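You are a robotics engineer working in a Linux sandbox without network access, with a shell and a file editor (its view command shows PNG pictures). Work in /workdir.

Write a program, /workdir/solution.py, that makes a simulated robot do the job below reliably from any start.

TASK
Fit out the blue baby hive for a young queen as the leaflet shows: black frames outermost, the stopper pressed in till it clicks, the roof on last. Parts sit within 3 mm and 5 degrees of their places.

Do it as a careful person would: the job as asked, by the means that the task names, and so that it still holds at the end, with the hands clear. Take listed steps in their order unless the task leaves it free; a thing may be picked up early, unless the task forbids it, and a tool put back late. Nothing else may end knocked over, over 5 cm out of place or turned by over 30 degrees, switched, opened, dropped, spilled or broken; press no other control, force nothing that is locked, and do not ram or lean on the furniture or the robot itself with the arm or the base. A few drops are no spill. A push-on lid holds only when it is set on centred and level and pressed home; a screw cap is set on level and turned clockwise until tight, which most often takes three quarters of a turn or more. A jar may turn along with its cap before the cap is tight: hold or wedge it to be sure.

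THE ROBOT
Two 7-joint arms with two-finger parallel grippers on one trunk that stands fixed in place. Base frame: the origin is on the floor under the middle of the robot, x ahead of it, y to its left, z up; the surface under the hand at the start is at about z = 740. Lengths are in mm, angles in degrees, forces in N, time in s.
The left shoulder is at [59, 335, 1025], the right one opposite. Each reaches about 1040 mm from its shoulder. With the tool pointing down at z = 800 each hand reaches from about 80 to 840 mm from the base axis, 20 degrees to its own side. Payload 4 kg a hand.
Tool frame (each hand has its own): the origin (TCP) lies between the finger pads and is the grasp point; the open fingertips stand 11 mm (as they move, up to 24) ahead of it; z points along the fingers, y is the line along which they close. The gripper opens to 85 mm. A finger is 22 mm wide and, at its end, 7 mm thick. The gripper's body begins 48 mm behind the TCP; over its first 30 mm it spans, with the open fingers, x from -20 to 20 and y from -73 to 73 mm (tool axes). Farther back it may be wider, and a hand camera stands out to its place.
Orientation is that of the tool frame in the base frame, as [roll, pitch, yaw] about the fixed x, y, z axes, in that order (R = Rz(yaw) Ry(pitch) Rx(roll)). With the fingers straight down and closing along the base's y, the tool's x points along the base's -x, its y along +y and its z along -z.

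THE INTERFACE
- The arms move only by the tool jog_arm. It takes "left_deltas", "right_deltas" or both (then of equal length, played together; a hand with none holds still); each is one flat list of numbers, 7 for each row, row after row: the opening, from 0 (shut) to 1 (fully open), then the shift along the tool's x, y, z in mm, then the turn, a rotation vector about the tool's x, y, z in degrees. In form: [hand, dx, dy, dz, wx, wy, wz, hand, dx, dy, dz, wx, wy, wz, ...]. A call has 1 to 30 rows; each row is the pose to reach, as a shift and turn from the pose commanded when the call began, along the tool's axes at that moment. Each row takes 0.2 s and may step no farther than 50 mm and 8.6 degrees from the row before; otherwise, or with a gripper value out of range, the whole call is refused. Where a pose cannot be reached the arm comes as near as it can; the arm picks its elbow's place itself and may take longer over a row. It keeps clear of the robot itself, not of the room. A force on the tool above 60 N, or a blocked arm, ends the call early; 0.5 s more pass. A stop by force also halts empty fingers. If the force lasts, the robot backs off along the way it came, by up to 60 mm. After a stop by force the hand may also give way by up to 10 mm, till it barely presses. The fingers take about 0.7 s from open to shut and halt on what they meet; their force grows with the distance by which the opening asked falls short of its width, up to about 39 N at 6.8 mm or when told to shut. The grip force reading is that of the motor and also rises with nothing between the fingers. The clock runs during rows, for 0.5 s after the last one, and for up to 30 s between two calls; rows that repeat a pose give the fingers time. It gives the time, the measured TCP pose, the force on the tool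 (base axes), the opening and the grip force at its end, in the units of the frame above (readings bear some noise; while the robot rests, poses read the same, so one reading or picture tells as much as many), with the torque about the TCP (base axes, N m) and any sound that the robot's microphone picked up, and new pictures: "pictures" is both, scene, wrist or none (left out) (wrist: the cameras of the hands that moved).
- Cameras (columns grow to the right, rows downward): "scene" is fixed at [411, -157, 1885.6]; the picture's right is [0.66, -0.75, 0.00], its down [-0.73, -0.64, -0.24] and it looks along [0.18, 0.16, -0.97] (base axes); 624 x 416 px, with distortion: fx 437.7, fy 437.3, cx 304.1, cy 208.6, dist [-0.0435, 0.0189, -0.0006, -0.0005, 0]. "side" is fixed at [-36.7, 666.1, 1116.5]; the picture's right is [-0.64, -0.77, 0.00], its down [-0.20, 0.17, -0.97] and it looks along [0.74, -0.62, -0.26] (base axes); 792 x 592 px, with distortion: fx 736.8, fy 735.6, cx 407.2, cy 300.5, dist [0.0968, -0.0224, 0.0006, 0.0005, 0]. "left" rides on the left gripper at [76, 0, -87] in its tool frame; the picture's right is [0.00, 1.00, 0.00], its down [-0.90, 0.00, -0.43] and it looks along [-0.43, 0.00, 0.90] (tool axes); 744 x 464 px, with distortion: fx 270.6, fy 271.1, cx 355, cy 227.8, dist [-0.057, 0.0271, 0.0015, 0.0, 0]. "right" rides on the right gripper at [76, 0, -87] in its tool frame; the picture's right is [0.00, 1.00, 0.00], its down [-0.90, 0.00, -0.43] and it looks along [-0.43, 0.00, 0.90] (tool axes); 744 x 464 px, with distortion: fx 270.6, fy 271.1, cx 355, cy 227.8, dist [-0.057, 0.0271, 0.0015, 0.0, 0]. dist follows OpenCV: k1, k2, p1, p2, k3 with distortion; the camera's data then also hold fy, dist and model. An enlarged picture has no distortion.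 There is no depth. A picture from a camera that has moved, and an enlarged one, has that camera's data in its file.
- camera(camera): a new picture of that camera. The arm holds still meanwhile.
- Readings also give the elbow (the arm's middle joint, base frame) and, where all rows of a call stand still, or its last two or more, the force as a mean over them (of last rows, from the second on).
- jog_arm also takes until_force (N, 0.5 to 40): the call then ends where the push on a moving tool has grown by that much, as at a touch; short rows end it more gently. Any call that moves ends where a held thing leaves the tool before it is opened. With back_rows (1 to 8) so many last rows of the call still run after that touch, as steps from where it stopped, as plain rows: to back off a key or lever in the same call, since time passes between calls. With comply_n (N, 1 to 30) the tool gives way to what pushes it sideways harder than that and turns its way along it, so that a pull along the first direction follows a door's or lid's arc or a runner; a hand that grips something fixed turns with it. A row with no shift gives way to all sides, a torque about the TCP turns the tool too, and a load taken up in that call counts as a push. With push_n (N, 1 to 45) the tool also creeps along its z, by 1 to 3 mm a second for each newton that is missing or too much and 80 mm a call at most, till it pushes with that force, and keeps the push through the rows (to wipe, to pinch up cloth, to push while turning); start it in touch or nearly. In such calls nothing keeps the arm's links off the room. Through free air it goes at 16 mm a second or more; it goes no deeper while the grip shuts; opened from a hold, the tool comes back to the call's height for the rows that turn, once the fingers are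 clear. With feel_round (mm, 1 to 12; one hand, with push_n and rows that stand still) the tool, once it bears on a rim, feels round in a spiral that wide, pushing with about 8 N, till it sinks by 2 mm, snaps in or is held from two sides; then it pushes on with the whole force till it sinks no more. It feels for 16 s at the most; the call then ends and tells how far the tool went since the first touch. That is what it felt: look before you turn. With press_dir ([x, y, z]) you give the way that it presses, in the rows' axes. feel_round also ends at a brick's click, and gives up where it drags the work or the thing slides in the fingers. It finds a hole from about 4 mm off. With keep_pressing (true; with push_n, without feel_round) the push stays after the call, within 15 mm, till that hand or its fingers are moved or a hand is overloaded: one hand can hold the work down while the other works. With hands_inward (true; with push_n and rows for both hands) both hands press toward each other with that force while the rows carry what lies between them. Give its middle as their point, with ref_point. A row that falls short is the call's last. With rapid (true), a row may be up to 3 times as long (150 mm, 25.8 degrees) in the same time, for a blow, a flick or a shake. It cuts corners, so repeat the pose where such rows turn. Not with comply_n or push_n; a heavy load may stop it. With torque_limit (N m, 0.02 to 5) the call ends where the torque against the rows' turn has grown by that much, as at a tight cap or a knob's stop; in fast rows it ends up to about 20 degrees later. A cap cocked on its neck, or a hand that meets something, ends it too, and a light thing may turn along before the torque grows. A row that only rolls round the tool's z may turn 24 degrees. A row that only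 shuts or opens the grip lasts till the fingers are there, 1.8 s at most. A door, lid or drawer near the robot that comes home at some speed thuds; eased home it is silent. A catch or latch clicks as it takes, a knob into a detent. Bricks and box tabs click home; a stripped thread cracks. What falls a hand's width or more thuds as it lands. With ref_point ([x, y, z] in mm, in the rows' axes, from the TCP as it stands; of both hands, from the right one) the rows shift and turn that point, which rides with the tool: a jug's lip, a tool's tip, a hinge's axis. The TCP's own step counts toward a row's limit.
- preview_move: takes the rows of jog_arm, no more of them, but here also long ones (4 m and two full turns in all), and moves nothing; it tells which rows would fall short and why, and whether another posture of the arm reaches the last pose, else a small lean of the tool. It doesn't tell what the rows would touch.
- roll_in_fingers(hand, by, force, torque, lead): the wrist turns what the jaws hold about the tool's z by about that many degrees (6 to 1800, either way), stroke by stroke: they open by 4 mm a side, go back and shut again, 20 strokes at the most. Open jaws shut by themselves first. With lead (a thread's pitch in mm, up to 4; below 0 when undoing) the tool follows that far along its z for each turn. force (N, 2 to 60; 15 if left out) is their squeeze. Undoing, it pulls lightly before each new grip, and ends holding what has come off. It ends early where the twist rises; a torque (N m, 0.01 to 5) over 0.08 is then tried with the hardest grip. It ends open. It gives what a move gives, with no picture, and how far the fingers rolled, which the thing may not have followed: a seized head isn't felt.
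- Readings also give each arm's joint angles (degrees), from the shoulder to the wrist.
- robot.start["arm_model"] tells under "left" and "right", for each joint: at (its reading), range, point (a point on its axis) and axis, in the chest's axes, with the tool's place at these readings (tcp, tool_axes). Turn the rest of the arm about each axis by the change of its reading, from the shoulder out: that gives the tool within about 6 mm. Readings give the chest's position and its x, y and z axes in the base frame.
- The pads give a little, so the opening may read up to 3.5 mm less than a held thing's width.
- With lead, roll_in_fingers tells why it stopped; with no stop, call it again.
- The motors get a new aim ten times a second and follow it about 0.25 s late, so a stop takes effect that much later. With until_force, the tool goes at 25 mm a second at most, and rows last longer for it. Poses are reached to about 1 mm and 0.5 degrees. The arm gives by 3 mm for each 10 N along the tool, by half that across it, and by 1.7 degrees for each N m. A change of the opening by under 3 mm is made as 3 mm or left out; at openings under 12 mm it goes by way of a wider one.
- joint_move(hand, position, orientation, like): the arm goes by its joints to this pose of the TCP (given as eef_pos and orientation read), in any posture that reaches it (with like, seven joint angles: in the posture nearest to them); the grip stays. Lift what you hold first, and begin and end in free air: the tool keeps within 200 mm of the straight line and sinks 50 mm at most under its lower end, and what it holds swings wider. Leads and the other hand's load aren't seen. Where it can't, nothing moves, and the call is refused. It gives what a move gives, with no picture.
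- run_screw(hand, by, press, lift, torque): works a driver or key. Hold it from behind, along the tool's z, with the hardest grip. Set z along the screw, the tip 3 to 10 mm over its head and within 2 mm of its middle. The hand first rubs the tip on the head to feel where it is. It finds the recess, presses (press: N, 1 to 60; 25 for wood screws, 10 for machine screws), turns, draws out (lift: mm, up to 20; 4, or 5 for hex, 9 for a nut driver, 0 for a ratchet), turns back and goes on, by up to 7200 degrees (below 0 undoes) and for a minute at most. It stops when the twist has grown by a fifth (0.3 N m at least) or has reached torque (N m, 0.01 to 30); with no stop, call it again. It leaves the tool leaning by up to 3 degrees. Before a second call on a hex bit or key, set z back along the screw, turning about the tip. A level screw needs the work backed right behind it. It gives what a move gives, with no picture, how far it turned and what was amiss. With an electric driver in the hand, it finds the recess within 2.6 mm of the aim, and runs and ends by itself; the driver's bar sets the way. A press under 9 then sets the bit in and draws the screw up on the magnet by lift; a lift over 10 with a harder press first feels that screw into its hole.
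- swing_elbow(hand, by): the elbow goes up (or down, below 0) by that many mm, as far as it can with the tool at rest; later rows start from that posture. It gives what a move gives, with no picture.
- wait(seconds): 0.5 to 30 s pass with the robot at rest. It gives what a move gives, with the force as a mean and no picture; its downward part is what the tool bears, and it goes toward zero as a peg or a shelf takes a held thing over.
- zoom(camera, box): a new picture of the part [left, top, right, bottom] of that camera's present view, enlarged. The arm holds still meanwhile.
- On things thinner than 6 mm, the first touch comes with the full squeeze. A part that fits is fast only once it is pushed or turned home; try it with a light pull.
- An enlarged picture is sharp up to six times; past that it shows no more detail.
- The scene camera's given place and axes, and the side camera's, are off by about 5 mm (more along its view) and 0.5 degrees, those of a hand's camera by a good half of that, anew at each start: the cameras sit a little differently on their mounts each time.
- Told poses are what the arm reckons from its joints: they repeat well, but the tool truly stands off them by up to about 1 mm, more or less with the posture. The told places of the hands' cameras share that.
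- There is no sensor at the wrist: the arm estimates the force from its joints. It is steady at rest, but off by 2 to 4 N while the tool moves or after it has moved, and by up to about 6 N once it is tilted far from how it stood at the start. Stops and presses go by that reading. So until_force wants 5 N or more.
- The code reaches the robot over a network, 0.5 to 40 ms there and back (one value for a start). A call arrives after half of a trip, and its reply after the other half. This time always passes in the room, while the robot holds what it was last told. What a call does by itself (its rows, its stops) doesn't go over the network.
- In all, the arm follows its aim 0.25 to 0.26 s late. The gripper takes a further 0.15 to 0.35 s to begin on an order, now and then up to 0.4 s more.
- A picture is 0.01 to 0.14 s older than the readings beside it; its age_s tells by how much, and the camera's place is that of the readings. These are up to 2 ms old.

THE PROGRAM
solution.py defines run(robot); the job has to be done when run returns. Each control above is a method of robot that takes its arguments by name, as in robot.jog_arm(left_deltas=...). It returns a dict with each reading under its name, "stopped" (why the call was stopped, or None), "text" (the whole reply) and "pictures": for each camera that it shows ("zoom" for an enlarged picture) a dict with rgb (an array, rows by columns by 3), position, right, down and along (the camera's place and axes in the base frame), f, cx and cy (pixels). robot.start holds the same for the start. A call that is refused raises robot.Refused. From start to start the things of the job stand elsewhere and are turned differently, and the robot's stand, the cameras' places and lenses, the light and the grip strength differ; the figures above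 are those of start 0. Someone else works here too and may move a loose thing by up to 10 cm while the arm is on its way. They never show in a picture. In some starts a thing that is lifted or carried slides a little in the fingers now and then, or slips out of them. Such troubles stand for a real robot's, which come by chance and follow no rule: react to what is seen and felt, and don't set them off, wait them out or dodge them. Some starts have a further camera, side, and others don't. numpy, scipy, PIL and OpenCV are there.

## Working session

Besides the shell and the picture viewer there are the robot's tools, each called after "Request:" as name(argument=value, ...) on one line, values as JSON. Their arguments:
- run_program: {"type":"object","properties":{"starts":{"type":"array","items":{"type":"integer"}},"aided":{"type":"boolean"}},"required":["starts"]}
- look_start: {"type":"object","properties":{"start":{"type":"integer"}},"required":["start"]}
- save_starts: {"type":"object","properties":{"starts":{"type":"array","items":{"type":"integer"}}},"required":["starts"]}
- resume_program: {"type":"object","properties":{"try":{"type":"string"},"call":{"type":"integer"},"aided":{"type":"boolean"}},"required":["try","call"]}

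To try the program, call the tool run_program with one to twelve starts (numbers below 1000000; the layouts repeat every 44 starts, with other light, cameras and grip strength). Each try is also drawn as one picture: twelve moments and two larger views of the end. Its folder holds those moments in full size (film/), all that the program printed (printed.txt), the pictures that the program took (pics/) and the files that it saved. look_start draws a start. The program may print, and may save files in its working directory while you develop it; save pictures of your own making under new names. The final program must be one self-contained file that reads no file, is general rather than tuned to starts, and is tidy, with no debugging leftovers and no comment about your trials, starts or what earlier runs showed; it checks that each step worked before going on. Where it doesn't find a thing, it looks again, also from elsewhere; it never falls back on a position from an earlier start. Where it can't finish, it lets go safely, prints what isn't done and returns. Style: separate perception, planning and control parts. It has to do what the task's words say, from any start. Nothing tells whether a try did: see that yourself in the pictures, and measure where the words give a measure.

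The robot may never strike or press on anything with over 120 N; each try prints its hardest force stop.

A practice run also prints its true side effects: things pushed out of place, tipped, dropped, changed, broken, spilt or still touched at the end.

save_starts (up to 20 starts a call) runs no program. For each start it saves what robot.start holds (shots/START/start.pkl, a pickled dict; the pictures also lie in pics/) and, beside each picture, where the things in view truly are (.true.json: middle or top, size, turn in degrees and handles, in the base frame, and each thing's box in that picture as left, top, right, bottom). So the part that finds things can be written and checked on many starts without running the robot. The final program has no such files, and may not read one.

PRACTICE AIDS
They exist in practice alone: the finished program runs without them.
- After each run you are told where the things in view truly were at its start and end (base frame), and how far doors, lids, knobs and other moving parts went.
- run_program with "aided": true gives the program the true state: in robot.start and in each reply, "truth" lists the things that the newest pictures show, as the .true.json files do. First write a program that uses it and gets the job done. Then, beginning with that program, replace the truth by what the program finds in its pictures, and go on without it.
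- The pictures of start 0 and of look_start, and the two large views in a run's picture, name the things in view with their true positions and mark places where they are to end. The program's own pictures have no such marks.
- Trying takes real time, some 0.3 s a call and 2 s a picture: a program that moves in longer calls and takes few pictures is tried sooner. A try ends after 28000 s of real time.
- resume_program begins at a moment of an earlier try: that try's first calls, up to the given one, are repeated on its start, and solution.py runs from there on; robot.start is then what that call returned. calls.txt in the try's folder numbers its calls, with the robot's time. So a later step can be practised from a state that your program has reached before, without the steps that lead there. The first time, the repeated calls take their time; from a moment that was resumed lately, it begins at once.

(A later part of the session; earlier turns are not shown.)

```bash
cd /workdir && cat src/c_kit.py src/b_shape.py; cat dev/hooks.py dev/trace.py dev/goon.py dev/resume.py
```

```text
# ======================================================================
# The kit and the gripper. Each part's origin is the middle of its foot;
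# the hive's x runs to the right along its front wall, its y to the back.
# ======================================================================

TABLE_Z = 740.0
BOARD_THICKNESS = 8.0
RIM_Z = 115.0
NOTCH_X = (-95.0, -59.0, -23.0, 13.0, 49.0)
GUIDE_X = 59.0
FEED_HOLE_X = 94.0
RACK_X = (-100.0, -50.0, 0.0, 50.0, 100.0)
RACK_Y = 78.0


def hive_shape():
    solids = [block(both(116), both(53), (0, 10))]
    gaps = [-116.0] + [x + half for x in NOTCH_X for half in both(9.7)] + [65.0]
    posts = ((65.0, 71.7), (76.7, 83.5))
    for side in (-1, 1):
        rail = mirrored(side, 46, 53)
        solids += [block(both(126), mirrored(side, 53, 63), (0, RIM_Z), "blue"),
                   block(mirrored(side, 116, 126), both(53), (0, RIM_Z), "blue"),
                   block((-116, 65), rail, (83, 96.2)),
                   block((83.5, 116), mirrored(side, 45, 53), (10, 60))]
        teeth = [(xs, 96.2, 103) for xs in zip(gaps[::2], gaps[1::2])]
        for (left, right), foot, top in teeth + [(xs, 10, 104) for xs in posts]:
            solids.append(stack([((left, right), rail, foot), ((left, right), rail, 99),
                                 ((left + 2, right - 2), rail, top)]))
    for x in both(GUIDE_X):
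        solids.append(block((x - 27, x + 27), (-71.6, -63), (0, 12)))
        for side in (-1, 1):
            solids += [block((x + side * 21, x + side * 27), (-71.6, -63), (12, 41.5)),
                       block((x + side * 16, x + side * 21), (-71.6, -68), (12, 39.5))]
    solids.append(block((-GUIDE_X - 27, -GUIDE_X + 27), (-85, -71.6), (0, 11), "yellow"))
    return Shape(solids, spacing=4.0)


def comb_board_shape():
    solids = [block(both(140), both(145), (0, BOARD_THICKNESS), "black", bevel=1.5)]
    for side in (-1, 1):
        rail = (RACK_Y + side * 46, RACK_Y + side * 54)
        solids.append(block(both(130), rail, (81, 93.5), "wood"))
        solids += [block(mirrored(end, 122, 130), rail, (8, 81), "wood") for end in (-1, 1)]
        solids.append(block((-45 + side * 2.5, -45 + side * 8.5), (-120, -40), (8, 28), "wood"))
        solids += [block((5, 51), (y + side * 2.5, y + side * 8.5), (8, 26), "wood")
                   for y in (-34, -104)]
    return Shape(solids, spacing=4.0)


def frame_shape(colour, sheet):
    foot = [(both(6), both(40), 0), (both(9), both(43), 2.2), (both(9), both(43), 7.5)]
    return Shape([block(both(9), both(52), (74.4, 85), colour),
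                  block(both(9), (-43, -36), (7.5, 74.4), colour),
                  block(both(9), (36, 43), (7.5, 74.4), colour),
                  stack(foot, colour),
                  block(both(sheet), both(36), (7.5, 74.4))])


def excluder_shape():
    foot = [(both(1.5), both(48), 0), (both(2), both(52), 4), (both(2), both(52), 12)]
    solids = [stack(foot), block(both(2), both(52), (80, 96), "white"),
              block(both(2), both(52), (12, 80))]
    window = ((-40, 12), (-40, 80), (40, 80), (40, 12), (-40, 12))
    return Shape(solids, lines=[np.array([(x, y, z) for y, z in window], float) for x in both(2)])


def feeder_shape():
    solids = [block(both(12), both(41), (0, 3), "green"),
              block(both(12), both(3), (3, 70), "green"),
              block(both(11.2), both(3), (70, 96), "green", bevel=0.6)]
    for side in (-1, 1):
        solids += [block(mirrored(side, 12, 15), both(44), (0, 70), "green"),
                   block(both(12), mirrored(side, 41, 44), (0, 70), "green")]
    return Shape(solids, spacing=2.5)


def fondant_shape():
    inner, outer = (both(9), both(16)), (both(10.5), both(17.5))
    levels = [(*inner, 0), (*outer, 1.5), (*outer, 70.5), (*inner, 72)]
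    return Shape([stack(levels, "cream")], spacing=2.0)


def slide_shape(colour):
    plate = [(both(16), both(1.5), 0), (both(20), both(2), 4.5), (both(20), both(2), 54)]
    return Shape([stack(plate, colour), block(both(6), (-24, -1), (42, 54), colour, bevel=1.0)],
                 spacing=1.5)


def cover_shape():
    hole = ring(11.8, 6, FEED_HOLE_X)
    return Shape([block(both(115), both(52), (0, 6), "wood"),
                  turned([(8, 6), (8, 20.5), (6.5, 22)], "brown")],
                 lines=[np.r_[hole, hole[:1]]])


def roof_shape():
    solids = [block(both(136), both(73), (34, 40), "grey"),
              block(both(50), both(9), (39, 58), "brown", bevel=1.8)]
    for side in (-1, 1):
        solids += [block(both(135.6), mirrored(side, 64.6, 72.6), (0, 34), "grey"),
                   block(mirrored(side, 127.6, 135.6), both(64.6), (0, 34), "grey")]
    return Shape(solids, spacing=4.0)


HIVE = hive_shape()
COMB_BOARD = comb_board_shape()
EXCLUDER = excluder_shape()
FEEDER = feeder_shape()
FONDANT = fondant_shape()
COMB_FRAME = frame_shape("wood", 6.3)
BLACK_FRAME = frame_shape("black", 1.0)
ENTRANCE_SLIDE = slide_shape("yellow")
VENT_SLIDE = slide_shape("red")
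COVER = cover_shape()
STOPPER = Shape([turned([(10.5, 0), (11.6, 1.2), (11.6, 6)], "orange"),
                 turned([(16, 6), (16, 16.5), (14.5, 18)], "orange")], spacing=2.0)
ROOF = roof_shape()
TABLE = Shape([block((0, 600), both(600), (-2, 0), "wood")], spacing=5.0)

RACK = [(x, RACK_Y, 18.0) for x in RACK_X]
SLIDE_SLOTS = [(28.0, y, BOARD_THICKNESS) for y in (-34.0, -104.0)]
HOLDERS = {COMB_FRAME: RACK, BLACK_FRAME: RACK, EXCLUDER: [(-45.0, -80.0, BOARD_THICKNESS)],
           ENTRANCE_SLIDE: SLIDE_SLOTS, VENT_SLIDE: SLIDE_SLOTS}


def finger_reach(width):
    """How far the fingertips stand ahead of the TCP at an opening."""
    return 24.0 - 13.0 * (max(width - 10.0, 0.0) / 75.0) ** 2


@lru_cache(maxsize=None)
def gripper_shape(width):
    """The gripper and the wrist behind it, in the tool frame."""
    pad, tip = width / 2, finger_reach(width)
    solids = [turned([(38, -72), (45, -150), (45, -330)]),
              block((60, 100), both(22), (-135, -104)),
              block((-55, -20), both(32), (-124, -87))]
    for side in (-1, 1):
        solids += [
            block(both(11), mirrored(side, pad, pad + 7), (tip - 37.5, tip)),
            block(both(7.5), mirrored(side, pad + 7, pad + 13.5), (tip - 40, tip - 6)),
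            stack([(both(19.5), mirrored(side, pad + 1, pad + 14), tip - 38),
                   (both(19.5), mirrored(side, 5, 20), -78)]),
            stack([(both(14), mirrored(side, pad + 14, pad + 30), tip - 43),
                   (both(14), mirrored(side, pad + 14, pad + 34), tip - 51),
                   (both(14), mirrored(side, 40, 66 + width / 12), -60),
                   (both(14), mirrored(side, 25, 66 + width / 12), -80)])]
    return Shape(solids)


@dataclass(eq=False)
class Thing:
    """A shape at a pose. It looks the same when turned about its z by the symmetry."""
    name: str
    shape: Shape
    pose: np.ndarray = None
    symmetry: float = 360.0
    reversible: bool = False

    def points(self, local):
        return apply(self.pose, local)

    def middle(self):
        return self.points(self.shape.centre)

    def box(self, margin=0.0):
        return self.points(self.shape.box + margin * np.sign(self.shape.box - self.shape.centre))

    def at(self, new_pose):
        return replace(self, pose=new_pose)

    def twins(self):
        """The moves within its own frame that leave it looking the same."""
        turns = [turn("z", angle) for angle in np.arange(0, 360, max(self.symmetry, 20))]
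        flip = shift(z=self.shape.high[2]) @ turn("x", 180)
        return turns + [flip @ each for each in turns if self.reversible]

    def face(self, yaw):
        """Of its poses that look the same, takes the one nearest to a yaw."""
        rest = wrap(yaw - yaw_of(self.pose))
        self.pose = self.pose @ turn("z", rest - wrap(rest, self.symmetry))


def depth_of_points(points, shape, margin=25.0):
    """The least distance of points from a shape, up to the margin."""
    near = points[((points > shape.low - margin) & (points < shape.high + margin)).all(1)]
    return min(margin, shape.distance(near).min()) if len(near) else margin


def clearance(thing, others):
    """The least distance between a thing and others; negative where they overlap."""
    least = 25.0
    for other in others:
        if other is not thing:
            into_other = inv(other.pose) @ thing.pose
            least = min(least, depth_of_points(apply(into_other, thing.shape.edge), other.shape),
                        depth_of_points(apply(inv(into_other), other.shape.edge), thing.shape))
    return least


def overlaps(thing, others):
    """Whether a good part of a thing lies within another one."""
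    core = thing.points(thing.shape.core)
    return any((other.shape.distance(apply(inv(other.pose), core)) < 0).mean() > 0.2
               for other in others)


def lowest(thing):
    return thing.points(thing.shape.corners)[:, 2].min()


def headroom(thing, others):
    """The least distance of a thing from the table and from others."""
    return min(lowest(thing) - TABLE_Z, clearance(thing, others))


def resting(thing, others):
    """A thing's pose, lifted out of what it rests on as far as a measurement may be off."""
    lift = max(range(4), key=lambda z: min(headroom(thing.at(shift(z=z) @ thing.pose), others), -0.3) - z / 2)
    return shift(z=lift) @ thing.pose


# ======================================================================
# Shapes: unions of convex solids
# ======================================================================

@dataclass
class Solid:
    corners: np.ndarray
    colour: str = ""


def block(xs, ys, zs, colour="", bevel=0.0):
    """A box, with all its edges bevelled on request."""
    corners = np.array(list(product(xs, ys, zs)), float)
    if bevel:
        inward = np.sign(corners.mean(0) - corners) * bevel
        corners = np.concatenate([corners + inward * (1 - axis) for axis in np.eye(3)])
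    return Solid(corners, colour)


def stack(levels, colour=""):
    """The hull of level rectangles, each given as (xs, ys, z)."""
    corners = [(x, y, z) for xs, ys, z in levels for x in xs for y in ys]
    return Solid(np.array(corners, float), colour)


def ring(radius, z, x=0.0, sides=32):
    angles = np.arange(sides) * 2 * np.pi / sides
    return np.c_[x + radius * np.cos(angles), radius * np.sin(angles), np.full(sides, z)]


def turned(profile, colour=""):
    """A round solid from pairs of radius and height."""
    return Solid(np.concatenate([ring(radius, z) for radius, z in profile]), colour)


def both(half):
    return (-half, half)


def mirrored(side, *values):
    return tuple(side * value for value in values)


class Shape:
    """Solids, with points sampled along their edges and on their faces."""

    def __init__(self, solids, lines=(), spacing=3.0):
        self.solids = solids
        self.hulls = [ConvexHull(solid.corners) for solid in solids]
        planes = [np.unique(hull.equations.round(5), axis=0) for hull in self.hulls]
        self.first_plane = np.cumsum([0] + [len(group) for group in planes[:-1]])
        self.planes = np.concatenate(planes).astype(np.float32)
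        self.corners = np.concatenate([solid.corners for solid in solids])
        self.low, self.high = self.corners.min(0), self.corners.max(0)
        self.centre = (self.low + self.high) / 2
        self.radius = np.linalg.norm(self.high - self.centre)
        self.box = np.array(list(product(*zip(self.low, self.high))))
        self.spacing = spacing
        self._sample_edges(lines)
        self._sample_faces()

    def distance(self, points):
        """Distance of points from the shape: negative inside, too small off corners."""
        heights = np.asarray(points, np.float32) @ self.planes[:, :3].T + self.planes[:, 3]
        return np.maximum.reduceat(heights, self.first_plane, axis=1).min(1)

    def hides(self, points, eye, skin=0.15):
        """Which of the points the shape hides from the eye."""
        return self.front(points, eye, skin) > 0

    def front(self, points, eye, skin=0.15):
        """How far along the way from each point to the eye the shape ends; 0 if it isn't on it."""
        rays = eye - points
        share = np.clip(((self.centre - points) * rays).sum(1) / (rays * rays).sum(1), 0, 1)
        near = np.linalg.norm(points + share[:, None] * rays - self.centre, axis=1) < self.radius
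        fronts = np.zeros(len(points))
        if near.any():
            normals, offsets = self.planes[:, :3], self.planes[:, 3] + np.float32(skin)
            start = points[near].astype(np.float32) @ normals.T + offsets
            end = normals @ eye.astype(np.float32) + offsets
            with np.errstate(divide="ignore", invalid="ignore"):
                crossing = start / (start - end)
            enter = np.where(start > 0, np.where(end > 0, 2, crossing), 0)
            leave = np.where((end > 0) & (start <= 0), crossing, 1)
            enter = np.maximum.reduceat(enter, self.first_plane, axis=1)
            leave = np.minimum.reduceat(leave, self.first_plane, axis=1)
            fronts[near] = np.where(enter < leave, leave, 0).max(1)
        return fronts

    def _along(self, first, second):
        count = max(1, round(np.linalg.norm(second - first) / self.spacing))
        return first + ((np.arange(count) + 0.5) / count)[:, None] * (second - first)

    def _sample_edges(self, lines):
        rows, colours = [], []
        for solid, hull in zip(self.solids, self.hulls):
            for face, neighbours in enumerate(hull.neighbors):
                for corner, other in enumerate(neighbours):
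                    normals = hull.equations[[face, other], :3]
                    if other < face or normals[0] @ normals[1] > 0.9995:
                        continue
                    first, second = solid.corners[np.delete(hull.simplices[face], corner)]
                    for point in self._along(first, second):
                        rows.append((point, unit(second - first), *normals))
                        colours.append(solid.colour)
        points, _, first, second = np.array(rows).transpose(1, 0, 2)
        cosine = (first * second).sum(1, keepdims=True)
        into_first, into_second = unit(cosine * first - second), unit(cosine * second - first)
        first_covered, second_covered, buried = (
            self.distance(points + 0.3 * way) < 0
            for way in (first + into_first, second + into_second, first + second))
        convex = ~(first_covered | second_covered | buried)
        concave = buried & (first_covered ^ second_covered)
        kept = np.flatnonzero(convex | concave)
        rows, colours = [rows[i] for i in kept], [colours[i] for i in kept]
        concave = list(concave[kept])
        for line in lines:
            for first, second in zip(line[:-1], line[1:]):
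                for point in self._along(first, second):
                    rows.append((point, unit(second - first), UP, UP))
                    colours.append("")
                    concave.append(True)
        self.edge, self.tangent, self.first, self.second = np.array(rows).transpose(1, 0, 2)
        self.edge_colour, self.concave = np.array(colours), np.array(concave)
        self.drawn = np.arange(len(rows)) >= len(kept)
        self.sharp = (self.first * self.second).sum(1) < 0.85

    def _sample_faces(self, count=400):
        triangles = np.concatenate([s.corners[h.simplices] for s, h in zip(self.solids, self.hulls)])
        normals = np.concatenate([hull.equations[:, :3] for hull in self.hulls])
        colours = np.repeat([s.colour for s in self.solids], [len(h.simplices) for h in self.hulls])
        sides = triangles[:, 1:] - triangles[:, :1]
        areas = np.linalg.norm(np.cross(sides[:, 0], sides[:, 1]), axis=1)
        random = np.random.default_rng(0)
        picks = random.choice(len(areas), count, p=areas / areas.sum())
        points = (random.dirichlet(np.ones(3), count)[:, :, None] * triangles[picks]).sum(1)
        free = self.distance(points + 0.3 * normals[picks]) > 0
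        self.face, self.face_colour = points[free], colours[picks][free]
        self.face_normal = normals[picks][free]
        self.core = self.face - 1.5 * self.face_normal
# ---------------- development hooks ----------------
import pickle, time, os, traceback
np.set_printoptions(suppress=True, linewidth=220, precision=2)
DEV = dict(n=0, calls=0, views=[], truth={}, t0=time.process_time())
def P(M): return '[%.1f %.1f %.1f | %.1f %.1f %.1f]' % (*M[:3, 3], *Rotation.from_matrix(M[:3, :3]).as_euler('xyz', degrees=True))
def log(*a): print('c%d v%d' % (DEV['calls'], DEV['n']), *a)
class Spy:
    def __init__(s, r): s.r = r; s.start = r.start; s.Refused = r.Refused
    def __getattr__(s, name):
        f = getattr(s.r, name)
        def g(**kw):
            DEV['calls'] += 1
            r = f(**kw)
            for t in r.get('truth', []) or []: DEV['truth'].setdefault(t['name'], []).append((DEV['calls'], t))
            DEV['last_truth'] = r.get('truth')
            if name not in ('zoom', 'camera', 'preview_move'):
                h = kw.get('hand') or ('left' if 'left_deltas' in kw else 'right')
                extra = {k: v for k, v in r.items() if not k.startswith(('left_', 'right_', 'chest')) and 'joints allow' not in k and k not in ('text', 't', 'pictures', 'stopped', 'truth')}
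                print('   .c%d' % DEV['calls'], name[:5], h[0], 't%.0f' % r['t'], r[h + '_eef_pos'], 'w', r[h + '_gripper_width'], r[h + '_gripper_force'], 'F', r[h + '_ft_force'], 'q', [round(x) for x in r[h + '_joint angles']], {k: v for k, v in kw.items() if k in ('until_force', 'push_n')} or '', r['stopped'] or '', extra or '')
            return r
        return g
_look = Arm.look
def look(s, points=None):
    v = _look(s, points); DEV['n'] += 1; v.n = DEV['n']; v.hand = s.hand
    v.rec = dict(n=v.n, call=DEV['calls'], hand=s.hand, jpg=cv2.imencode('.jpg', v.image.astype(np.uint8), [cv2.IMWRITE_JPEG_QUALITY, 96, cv2.IMWRITE_JPEG_SAMPLING_FACTOR, cv2.IMWRITE_JPEG_SAMPLING_FACTOR_444])[1], told=v.told, pose=v.pose.copy(), f=v.focal, c=v.principal, tools=[(a.pose, a.width) for a in (s, s.partner)], truth=DEV.get('last_truth'), before=snapshot(), after=None)
    DEV['views'].append((v.rec, v)); flush(4); return v
Arm.look = look
def shape_name(sh): return [k for k, x in globals().items() if x is sh and k.isupper()][0]
def snapshot():
    job = DEV.get('job')
    return [(t.name, shape_name(t.shape), t.pose.copy()) for t in job.scene.known()] if job else []
def mark(views):
    for v in views:
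        if hasattr(v, 'rec'): v.rec['after'] = snapshot(); v.rec['pose_after'] = v.pose.copy()
def flush(keep):
    while len(DEV['views']) > keep:
        rec, v = DEV['views'].pop(0)
        with open('views.pkl', 'ab') as f: pickle.dump(rec, f)
def dev_run(robot, main):
    import sys
    out = sys.stdout; sys.stdout = open('log.txt', 'w', buffering=1)
    try: main(Spy(robot))
    except Exception: traceback.print_exc(file=sys.stdout); traceback.print_exc(file=out, limit=-3)
    finally:
        flush(0); log('cpu', time.process_time() - DEV['t0']); sys.stdout.close(); sys.stdout = out
        print(''.join(l for l in open('log.txt') if l.startswith(('!', 'Not done', 'Done')))[-DEV.get('tail', 900):])
def E_(e): return '%.2f/%.2f/%d' % (e.edges, e.colour, e.length)
def wrapm(cls, name, after=None, before=None):
    f = getattr(cls, name)
    def g(s, *a, **k):
        if before: before(s, *a, **k)
        r = f(s, *a, **k)
        if after: after(r, s, *a, **k)
        return r
    setattr(cls, name, g)
def rel(step): return to_twist(inv(step.target()) @ step.part.pose)
def a_confirm(r, s, views, thing, *a): mark(views); log('confirm', thing.name, r, P(thing.pose), E_(evidence(views[-1:], thing, s.known())))
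def a_search(r, s, views, thing, *a): mark(views); log('search', thing.name, r and P(thing.pose), r and E_(evidence(views, thing, s.known())))
def a_track(r, s, views, thing, *a, **k):
    mark(views); log('track', thing.name, r, [E_(evidence([v], thing, s.known())) for v in views], P(thing.pose) if thing is s.hive else '')
wrapm(Scene, 'confirm', a_confirm); wrapm(Scene, 'search', a_search); wrapm(Scene, 'track', a_track)
wrapm(Job, 'sense', lambda r, s, step, *a: log('  sense', step.part.name, rel(step), 'bias', to_twist(inv(s.scene.hive.pose) @ s.worker.partner.bias @ s.scene.hive.pose), 'hold', P(inv(s.worker.hold))))
def relm(step):
    if step.part.pose is None: return None
    m = shift(*step.part.shape.centre); return to_twist(inv(step.target() @ m) @ step.part.pose @ m)
wrapm(Job, 'inspect', lambda r, s, step: (mark([v for _, v in DEV['views'][-3:]]), log('inspect', step.part.name, r, relm(step)), (r and step.within((2.3, 4))) or print('! inspect', r, step.part.name, relm(step))))
wrapm(Job, 'lower', before=lambda s, step, drop: log('lower', step.part.name, drop))
wrapm(Job, 'press_home', lambda r, s, step: log('pressed', r))
wrapm(Job, 'take_stock', before=lambda s, arm, *a: s.hive_origin is not None and print('! stock again c%d' % DEV['calls'], arm.hand))
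wrapm(Job, 'find_hive_again', before=lambda s, arm: print('! hive again c%d' % DEV['calls'], arm.hand))
_trouble = Trouble.__init__
def _note_trouble(s, *a): _trouble(s, *a); print('! c%d' % DEV['calls'], *a)
Trouble.__init__ = _note_trouble
def truth_log(s):
    for t in DEV.get('last_truth') or []: print('   T', t['name'], t['centre'], t['yaw'], t['tilt'])
wrapm(Job, 'calibrate', lambda r, s, arm: log('mount', arm.hand, to_twist(arm.mount), P(s.scene.hive.pose)))
def save_state(s, step=None):
    sc = s.scene; allt = [sc.hive, sc.board, *sc.inner_parts, *sc.top_parts]
    st = dict(poses=[None if t.pose is None else t.pose.tolist() for t in allt], seats=[(allt.index(p), allt.index(b), r.tolist()) for p, (b, r) in sc.seats.items()], done=[s.steps.index(x) for x in s.done], origin=s.hive_origin.tolist(), seen=[(allt.index(t), p.pose.tolist()) for t, p in sc.last_seen.items()], pal={shape_name(k): {str(c): np.concatenate(b)[::2].tolist() for c, b in v.items()} for k, v in sc.palettes.items()}, arms=[(a.mount.tolist(), a.aim.tolist(), a.opening, a.camera.tolist(), a.bias.tolist()) for a in (s.left, s.right)], start={k: v for k, v in DEV['start'].items() if k in ('arm_model',)}, lens={h: {k: (np.asarray(v).tolist()) for k, v in DEV['start']['pictures'][h].items() if k != 'rgb'} for h in ('left', 'right')})
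    open('state_%d.txt' % DEV['calls'], 'w').write(repr(st))
wrapm(Job, 'fit_part', before=lambda s, step: (log('======', step.part.name), save_state(s)))
wrapm(Job, '__init__', lambda r, s, robot: DEV.update(job=s, start=robot.start))
_plan = plan_hive_pose
def plan_hive_pose(scene, *a):
    r = _plan(scene, *a); log('hive plan', P(scene.hive.pose), '->', P(r)); return r
def a_hunt(r, s, views, part, *a):
    for t, e in r[:4]: log('  hunt', part.name, P(t.pose), t.middle(), E_(e))
    if r:
        old = part.pose; part.pose = r[0][0].pose; mark(views); part.pose = old
def b_hunt(s, views, part, low, high, hints=()):
    with open('hunts.pkl', 'ab') as f: pickle.dump(dict(views=[v.n for v in views], name=part.name, shape=shape_name(part.shape), low=low, high=high, hints=list(hints), others=[(t.name, shape_name(t.shape), t.pose.copy()) for t in s.others(part)], pal={str(c): np.concatenate(b) for c, b in s.palettes[part.shape].items()}, truth=[t for t in DEV.get('last_truth') or []]), f)
wrapm(Scene, 'hunt', a_hunt, b_hunt)
def a_locate(r, s, part):
    names = {'black frame': 'foundation frame', 'stopper': 'feed hole stopper', 'roof': 'hive roof'}
    T = [t for c, t in DEV['truth'].get(names.get(part.name, part.name), []) if c >= DEV['calls'] - 8]
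    t = min(T, key=lambda t: np.linalg.norm(t['centre'] - part.middle())) if T else None
    print('! located c%d v%d' % (DEV['calls'], DEV['n']), part.name, part.middle().round(), 'lean %.0f' % lean_of(part.pose), t and ('err %.1f tilt %s' % (np.linalg.norm(t['centre'] - part.middle()), t['tilt'])))
wrapm(Job, 'locate', a_locate, lambda s, part: s.hive_origin is not None and save_state(s))
def G_(s, p): return p and '%s %s w%.1f ax%d cost %.1f skew%d open%.0f' % ('L' if p.chain is DEV['job'].left.chain else 'R', 'own' if p.grip in s.step.grips else 'any', p.grip.width, abs(p.grip.tool[:3, 1]).argmax(), p.grip.cost, p.skew, p.opening)
def a_pick(r, s, around):
    if s.step not in DEV['job'].steps: return log('bare plan', bool(r))
    height = around.height
    log('plan', s.part.name, G_(s, r), r and P(r.tool(s.part.pose)), r and (r.entry[:3, 3], r.exit[:3, 3]), 'cpu %.1f' % (time.process_time() - DEV['t1']))
    if not r or r.skew or r.grip not in s.step.grips or r.chain is not s.chains[0]:
        print('! plan', G_(s, r))
        with open('plans.pkl', 'ab') as f: pickle.dump(dict(call=DEV['calls'], n=DEV['n'], step=DEV['job'].steps.index(s.step), things=snapshot(), part=s.part.pose, target=s.step.base.pose, height=height, failed=s.failed, table=DEV['job'].scene.table.pose), f)
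wrapm(Fetching, 'pick', a_pick, lambda *a: DEV.update(t1=time.process_time()))
wrapm(Job, 'meet', lambda r, s, pick: log('meet', r, 'hold moved', to_twist(inv(s.worker.grip.tool) @ inv(s.worker.hold))), lambda s, pick: print('! meet c%d v%d' % (DEV['calls'], DEV['n']), 'w%.1f ax%d' % (pick.grip.width, abs(pick.grip.tool[:3, 1]).argmax())))
wrapm(Scene, 'find_table_edge', lambda r, s, views, spot: log('table', r, P(s.table.pose), E_(evidence(views, s.table, s.known()))))
wrapm(Scene, 'confirm_fallen', lambda r, s, views, part: (mark(views), log('confirm_fallen', part.name, r, P(part.pose))))
wrapm(Job, 'take_up', lambda r, s, arm, part, pick: r or print('! take_up failed c%d' % DEV['calls']))
_plan_drag = plan_drag
def plan_drag(f, around):
    t = time.process_time(); r = _plan_drag(f, around); print('! drag c%d' % DEV['calls'], r and ('L' if r[0] is DEV['job'].left.chain else 'R', P(r[1]), r[2].round()), '%.0fs' % (time.process_time() - t)); return r
_nearest = nearest_hive_pose
def nearest_hive_pose(scene):
    r = _nearest(scene); print('! hive nearer', (r - scene.hive.pose)[:2, 3].round()); return r
_run = run
def run(robot): dev_run(robot, _run)
_fit_part = Job.fit_part
def fit_part(s, step):
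    try:
        _fit_part(s, step)
        if step in DEV.get('dropped', ()): print('! RECOVERED', step.part.name)
    except Trouble as t:
        print('! SKIPPING', step.part.name)
        s.withdraw(); s.robot.camera(camera='scene')
        s.done.append(step)
        if step.part.pose is None: step.part.pose = shift(z=-1000)
        for o in s.open_steps():
            if o.base is step.part: s.done.append(o)
            if o.part.pose is None: s.done.append(o); o.part.pose = shift(z=-1000)
Job.fit_part = lambda s, step: step in s.done or fit_part(s, step)
def restore(robot):
    start = dict(robot.start); start.update(STATE['start'])
    start['pictures'] = {h: dict(l, rgb=np.zeros((464, 744, 3), np.uint8)) for h, l in STATE['lens'].items()}
    if 'left_eef_pos' not in start:
        start = {**robot.wait(seconds=0.5), **start}
    robot.start = start
    s = Job(robot); sc = s.scene; allt = [sc.hive, sc.board, *sc.inner_parts, *sc.top_parts]
    for t, p in zip(allt, STATE['poses']): t.pose = None if p is None else np.array(p)
    for p, b, r in STATE['seats']: sc.seats[allt[p]] = allt[b], np.array(r)
    for i, p in STATE['seen']: sc.last_seen[allt[i]] = allt[i].at(np.array(p) if np.ndim(p) == 2 else shift(*p) @ turn('z', -90) @ shift(*-allt[i].shape.centre))
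    for k, v in STATE['pal'].items():
        for c, b in v.items(): sc.palettes[globals()[k]][c].append(np.array(b))
    s.done = [s.steps[i] for i in STATE['done']]; s.hive_origin = np.array(STATE['origin'])
    for a, (m, aim, o, cam, *b) in zip((s.left, s.right), STATE['arms']): a.mount, a.aim, a.opening, a.camera, a.bias = np.array(m), np.array(aim), o, np.array(cam), np.array(b[0]) if b else np.eye(4)
    return s
def resumed(robot):
    s = restore(robot); s.survey = lambda: None; s.draw_hive_near = lambda: None
    globals().get('experiment', Job.run)(s)
def run(robot): dev_run(robot, resumed)
```

```bash
cd /workdir && cat dev/p4.py dev/p3.py dev/off.py dev/multi.py dev/ed.py; for s in 0 13 2 6; do echo == $s; grep '^!' runs/020_start$s/log.txt | cut -c1-150; done
```

```text
exec(open('/workdir/dev/p3.py').read().split("if __name__=='__main__':\n  for arg in sys.argv[1:]:\n    run,_,ids=arg.partition(':')\n    for call")[0])
R=records('020_start0'); sc,F,p,C=case('020_start0',106)
for ns in ((22,23),(23,25),(5,6)):
    t0=time.time(); print(sc.find_table_edge([V(R[n]) for n in ns],(540,100)),P(sc.table.pose),E(evidence([V(R[n]) for n in ns],sc.table,sc.known())),time.time()-t0)
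sc.find_table_edge([V(R[n]) for n in (23,25)],(540,100))
for run,call in (('020_start0',106),('020_start0',619),('020_start2',265)):
    tp=sc.table.pose; sc,F,p,C=case(run,call); sc.table.pose=tp
    S=lambda: Surroundings(F.part,sc.others(F.part),sc.table,p['height'])
    t0=time.time(); d=plan_drag(F,S()); print(run,call,d and (P(d[1]),d[2]),time.time()-t0, P(nearest_hive_pose(sc)),P(sc.hive.pose))
    if d:
        F.part.pose=shift(*d[2])@F.part.pose; t0=time.time(); print('  ',G_(F,C,F.pick(S())),time.time()-t0)
"""p3.py run:call,call : replays plans"""
exec(open('/workdir/dev/h2.py').read().split("if __name__")[0])
def chains(run):
    st=eval(open(sorted(glob.glob(rundir(run)+'/state_*.txt'))[0]).read())
    chest=shift(0,0,1025)
    return {h:Chain(st['start']['arm_model'][h],chest) for h in ('left','right')}
def case(run,call):
    p=[p for p in load(run,'plans.pkl') if p['call']==call][-1]; C=chains(run)
    others=[x for x in p['things'] if not np.allclose(x[2],p['part'])]
    sc=Scene(); steps=leaflet(sc); step=steps[p['step']]; part=step.part; part.pose=p['part']
    pool=[sc.hive,sc.board,*sc.inner_parts,*sc.top_parts]
    for n,s,q in others:
        if q[2,3]>0: [t for t in pool if t.name==n and t.pose is None][0].pose=q
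    ch=(C['right'],C['left']) if part in sc.top_parts else (C['left'],C['right'])
    sc.table.pose=p.get("table",sc.table.pose); F=Fetching(step,ch); return sc,F,p,C
def G_(F,C,p): return p and '%s %s w%.1f ax%d cost %.1f'%('L' if p.chain is C['left'] else 'R','own' if p.grip in F.step.grips else 'any',p.grip.width,abs(p.grip.tool[:3,1]).argmax(),p.grip.cost)+' '+"skew%d open%.0f "%(p.skew,p.opening)+P(p.tool(F.part.pose))
if __name__=='__main__':
  for arg in sys.argv[1:]:
    run,_,ids=arg.partition(':')
    for call in (map(int,ids.split(',')) if ids else [p['call'] for p in load(run,'plans.pkl')]):
        sc,F,p,C=case(run,call); t0=time.time(); r=F.pick(Surroundings(F.part,sc.others(F.part),sc.table,p["height"]))
        print(run[4:],call,F.part.name,'inhive',apply(inv(sc.hive.pose),F.part.middle()).round(),'lean %.0f'%lean_of(F.part.pose),'->',G_(F,C,r),'%.1fs'%(time.time()-t0),flush=True)
import time,pickle,sys,json,glob,os
exec(''.join(open(f).read() for f in sorted(glob.glob('/workdir/src/[a-z]_*.py'))))
exec(open('/workdir/dev/show.py').read())
np.set_printoptions(suppress=True,linewidth=220,precision=2)
def P(M): return '[%.1f %.1f %.1f | %.1f %.1f %.1f]' % (*M[:3, 3], *Rotation.from_matrix(M[:3, :3]).as_euler('xyz', degrees=True))
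def E(e): return '%.2f/%.2f/%d'%(e.edges,e.colour,e.length)
def rundir(k): return k if os.path.isdir(k) else sorted(glob.glob('/workdir/runs/'+k))[-1]
def records(run):
    out={}
    with open(rundir(run)+'/views.pkl','rb') as f:
        while True:
            try: r=pickle.load(f)
            except EOFError: break
            out[r['n']]=r
    return out
def V(r,after=False):
    t=r['told']
    v=View(dict(rgb=cv2.imdecode(r['jpg'],1),right=t[:3,0],down=t[:3,1],along=t[:3,2],position=t[:3,3],f=r['f'],cx=r['c'][0],cy=r['c'][1]),np.eye(4),[gripper_at(p,w) for p,w in r['tools']])
    v.pose=r['pose_after'] if after and r.get('after') else r['pose']; v.n=r['n']; return v
def things(r,after=True): return [Thing(n,globals()[s],p) for n,s,p in (r['after'] if after and r.get('after') else r['before'])]
"""multi.py cols run:n ..."""
exec(open('/workdir/dev/off.py').read())
ims=[]; C={}
for a in sys.argv[2:]:
    run,n=a.split(':'); R=C.setdefault(run,None) or records(run); C[run]=R; n=int(n)
    v=V(R[n],True); th=things(R[n]); ims.append(overlay(v,[] if os.environ.get('RAW') else th,th,gamma=float(os.environ.get('G',.8)),label='%s v%d c%d %s'%(run,n,R[n]['call'],R[n]['hand'])))
sheet(ims,int(sys.argv[1]),sc=float(os.environ.get('SC',1)))
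def sub(f,a,b,n=1):
    f='/workdir/src/'+f+'.py' if '/' not in f else f
    s=open(f).read(); assert s.count(a)>=1,(f,a); assert n==0 or s.count(a)==1,('ambiguous',f,a); open(f,'w').write(s.replace(a,b))
def between(f,a,b,new):
    """replaces from the start of a up to (not including) b"""
    f='/workdir/src/'+f+'.py'; s=open(f).read(); i=s.index(a); j=s.index(b,i+1) if b else len(s); open(f,'w').write(s[:i]+new+s[j:])
== 0
! c77 DROP queen excluder at [645. 138. 928.]
! located c106 v29 queen excluder [591.  97. 744.] lean 89 err 1.7 tilt 90
! plan None
! c106 the queen excluder could not be picked up
! SKIPPING queen excluder
! c128 DROP feeder at [ 715. -149.  928.]
! located c157 v41 feeder [ 711. -142.  844.] lean 140 err 26.5 tilt 41
! plan R any w30.0 ax0 cost 8.2
! meet c179 v46 w6.0 ax1
! meet c199 v48 w6.0 ax1
! meet c219 v50 w6.0 ax1
! meet c239 v52 w6.0 ax1
! meet c259 v54 w6.0 ax1
! c279 the feeder could not be passed to the other hand
! located c316 v64 feeder [713. -36. 797.] lean 0 err 1.4 tilt 0
! RECOVERED feeder
! stock again c365 left
! c386 DROP fondant block at [671. 101. 916.]
! located c415 v91 fondant block [576. 221. 770.] lean 111 err 1.6 tilt 69
! plan R any w35.0 ax1 cost 3.0
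! meet c444 v96 w21.0 ax0
! inspect True fondant block [-0.21 -2.29  6.51 -3.16 -2.87 -0.6 ]
! plan None
! c497 the fondant block could not be picked up
! SKIPPING fondant block
! plan None
! c508 the fondant block could not be picked up
! SKIPPING fondant block
! c590 DROP comb frame at [729.  62. 923.]
! located c619 v141 comb frame [795. 120. 761.] lean 89 err 1.4 tilt 88
! plan None
! c619 the comb frame could not be picked up
! SKIPPING comb frame
! c639 DROP comb frame at [730. 174. 922.]
! located c667 v153 comb frame [758. 231. 849.] lean 46 err 0.8 tilt 46
! plan L any w18.0 ax0 cost 10.6
! meet c689 v158 w18.0 ax0
! RECOVERED comb frame
! c791 DROP entrance slide at [629. 209. 907.]
! located c821 v190 entrance slide [591.  70. 759.] lean 89 err 3.4 tilt 90
! plan R any w54.0 ax2 cost 17.4
! meet c843 v195 w12.0 ax0
! RECOVERED entrance slide
! c967 DROP inner cover at [711. -63. 892.]
! located c1062 v259 inner cover [ 828. -138.  750.] lean 1 err 179.4 tilt 0
! plan None
! c1062 the inner cover could not be picked up
! SKIPPING inner cover
! c1083 DROP roof at [ 734. -325.  910.]
! located c1112 v271 roof [ 702. -323.  832.] lean 25 err 2.2 tilt 25
! c1196 the roof does not go into its place
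! located c1230 v305 roof [ 692. -306.  833.] lean 25 err 1.6 tilt 25
! c1314 the roof does not go into its place
! located c1352 v339 roof [ 696. -305.  833.] lean 25 err 2.1 tilt 25
! c1436 the roof does not go into its place
! located c1474 v373 roof [ 701. -305.  832.] lean 25 err 1.5 tilt 25
! c1558 the roof does not go into its place
! c1568 the roof does not sit in its place
! SKIPPING roof
== 13
! c220 DROP black frame at [752. 334. 923.]
! located c249 v71 black frame [757. 342. 800.] lean 0 err 0.5 tilt 0
! RECOVERED black frame
! c298 DROP comb frame at [741. 216. 924.]
! located c327 v92 comb frame [754. 231. 803.] lean 10 err 0.6 tilt 8
! RECOVERED comb frame
! c415 DROP comb frame at [691.  42. 923.]
! located c445 v124 comb frame [750.  82. 787.] lean 83 err 1.1 tilt 83
! plan R any w18.0 ax0 cost 10.4
! meet c467 v129 w18.0 ax0
! RECOVERED comb frame
! c660 DROP inner cover at [653. -38. 891.]
! located c688 v193 inner cover [643. -85. 866.] lean 0 err 1.7 tilt 0
! RECOVERED inner cover
! c781 DROP roof at [ 739. -316.  924.]
! located c810 v226 roof [ 750. -332.  776.] lean 0 err 1.6 tilt 0
! RECOVERED roof
== 2
! c133 DROP fondant block at [ 702. -150.  916.]
! located c161 v46 fondant block [ 707. -163.  863.] lean 119 err 0.7 tilt 61
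! plan R own w21.0 ax0 cost 0.0
! RECOVERED fondant block
! c236 DROP fondant block at [647. -25. 917.]
! located c265 v73 fondant block [711. -10. 761.] lean 90 err 1.3 tilt 90
! plan None
! c265 the fondant block could not be picked up
! SKIPPING fondant block
! c285 DROP black frame at [735. 219. 923.]
! located c313 v85 black frame [754. 254. 849.] lean 45 err 1.2 tilt 46
! RECOVERED black frame
! c424 the comb frame does not go into its place
! located c459 v128 comb frame [757. 234. 801.] lean 3 err 1.0 tilt 2
! c469 the comb frame slipped out of the fingers
! located c495 v138 comb frame [756. 234. 802.] lean 3 err 0.5 tilt 2
! c568 the comb frame does not go into its place
! located c601 v170 comb frame [756. 235. 802.] lean 2 err 1.3 tilt 2
! c674 the comb frame does not go into its place
! located c707 v202 comb frame [756. 235. 802.] lean 2 err 1.0 tilt 2
! c720 the comb frame slipped out of the fingers
! c721 the comb frame does not sit in its place
! SKIPPING comb frame
! c800 the comb frame does not go into its place
! located c833 v236 comb frame [756. 235. 802.] lean 3 err 1.2 tilt 2
! c906 the comb frame does not go into its place
! located c939 v268 comb frame [757. 235. 802.] lean 3 err 0.8 tilt 2
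! c1012 the comb frame does not go into its place
! located c1045 v300 comb frame [755. 236. 800.] lean 0 err 1.4 tilt 0
! c1118 the comb frame does not go into its place
! located c1151 v332 comb frame [757. 236. 800.] lean 1 err 1.5 tilt 0
! c1224 the comb frame does not go into its place
! c1230 the comb frame does not sit in its place
! SKIPPING comb frame
! c1253 DROP comb frame at [736. 259. 924.]
! located c1281 v368 comb frame [756. 237. 802.] lean 1 err 0.9 tilt 2
! RECOVERED comb frame
! c1328 DROP black frame at [685. -94. 922.]
! located c1359 v389 black frame [684. -97. 804.] lean 0 err 0.6 tilt 0
! RECOVERED black frame
! c1383 DROP entrance slide at [628. 228. 907.]
! located c1541 v444 entrance slide [687. 228. 760.] lean 90 err 1.0 tilt 90
! plan R any w12.0 ax0 cost 12.5
! c1567 the entrance slide could not be passed to the other hand
! located c1601 v457 entrance slide [615. 158. 754.] lean 56 err 1.6 tilt 60
! plan R any w40.0 ax0 cost 18.0
! meet c1628 v462 w12.0 ax0
! RECOVERED entrance slide
! c1818 DROP roof at [691. -48. 923.]
! located c1848 v519 roof [692. -54. 878.] lean 3 err 0.9 tilt 3
! RECOVERED roof
== 6
! c109 DROP feeder at [639. 273. 928.]
! located c137 v38 feeder [615. 286. 788.] lean 64 err 1.0 tilt 65
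! RECOVERED feeder
! c245 DROP fondant block at [ 720. -102.  917.]
! located c273 v76 fondant block [971. -93. 778.] lean 31 err 204.6 tilt 0
! plan R any w35.0 ax1 cost 4.3
! plan R any w35.0 ax1 cost 4.8
! plan R any w35.0 ax1 cost 10.5
! plan R any w35.0 ax1 cost 5.6
! plan R any w35.0 ax1 cost 4.3
! plan R any w35.0 ax1 cost 10.0
! plan R any w35.0 ax1 cost 10.0
! c410 the fondant block could not be picked up
! SKIPPING fondant block
! c433 DROP black frame at [759. 274. 923.]
! located c461 v116 black frame [763. 288. 803.] lean 0 err 1.4 tilt 0
! plan L any w18.0 ax0 cost 19.3
! meet c475 v119 w18.0 ax0
! meet c499 v122 w18.0 ax0
! RECOVERED black frame
! c560 DROP comb frame at [763. 239. 923.]
! located c588 v143 comb frame [766. 254. 800.] lean 0 err 0.8 tilt 0
! RECOVERED comb frame
! c696 DROP black frame at [743. -51. 924.]
! located c727 v182 black frame [742. -52. 805.] lean 0 err 1.1 tilt 0
! RECOVERED black frame
! stock again c743 left
! located c782 v200 entrance slide [638. 224. 752.] lean 58 err 1.5 tilt 60
! plan L any w40.0 ax0 cost 25.3
! meet c802 v205 w12.0 ax0
! stock again c866 left
! stock again c875 left
! stock again c884 left
! stock again c893 left
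! stock again c902 left
! stock again c911 left
! stock again c920 left
! c926 the vent slide could not be picked up
! SKIPPING vent slide
! c950 DROP inner cover at [ 672. -154.  892.]
! located c978 v255 inner cover [ 641. -234.  779.] lean 19 err 1.5 tilt 19
! RECOVERED inner cover
! c1033 DROP stopper at [ 592. -454.  903.]
! located c1064 v278 stopper [ 724. -578.  744.] lean 1 err 5.1 tilt 180
! inspect False stopper None
! located c1158 v306 stopper [741. -88. 861.] lean 178 err 1.5 tilt 180
! plan R any w32.0 ax1 cost 30.8
! meet c1180 v311 w18.0 ax2
! meet c1204 v314 w32.0 ax0
! RECOVERED stopper
```

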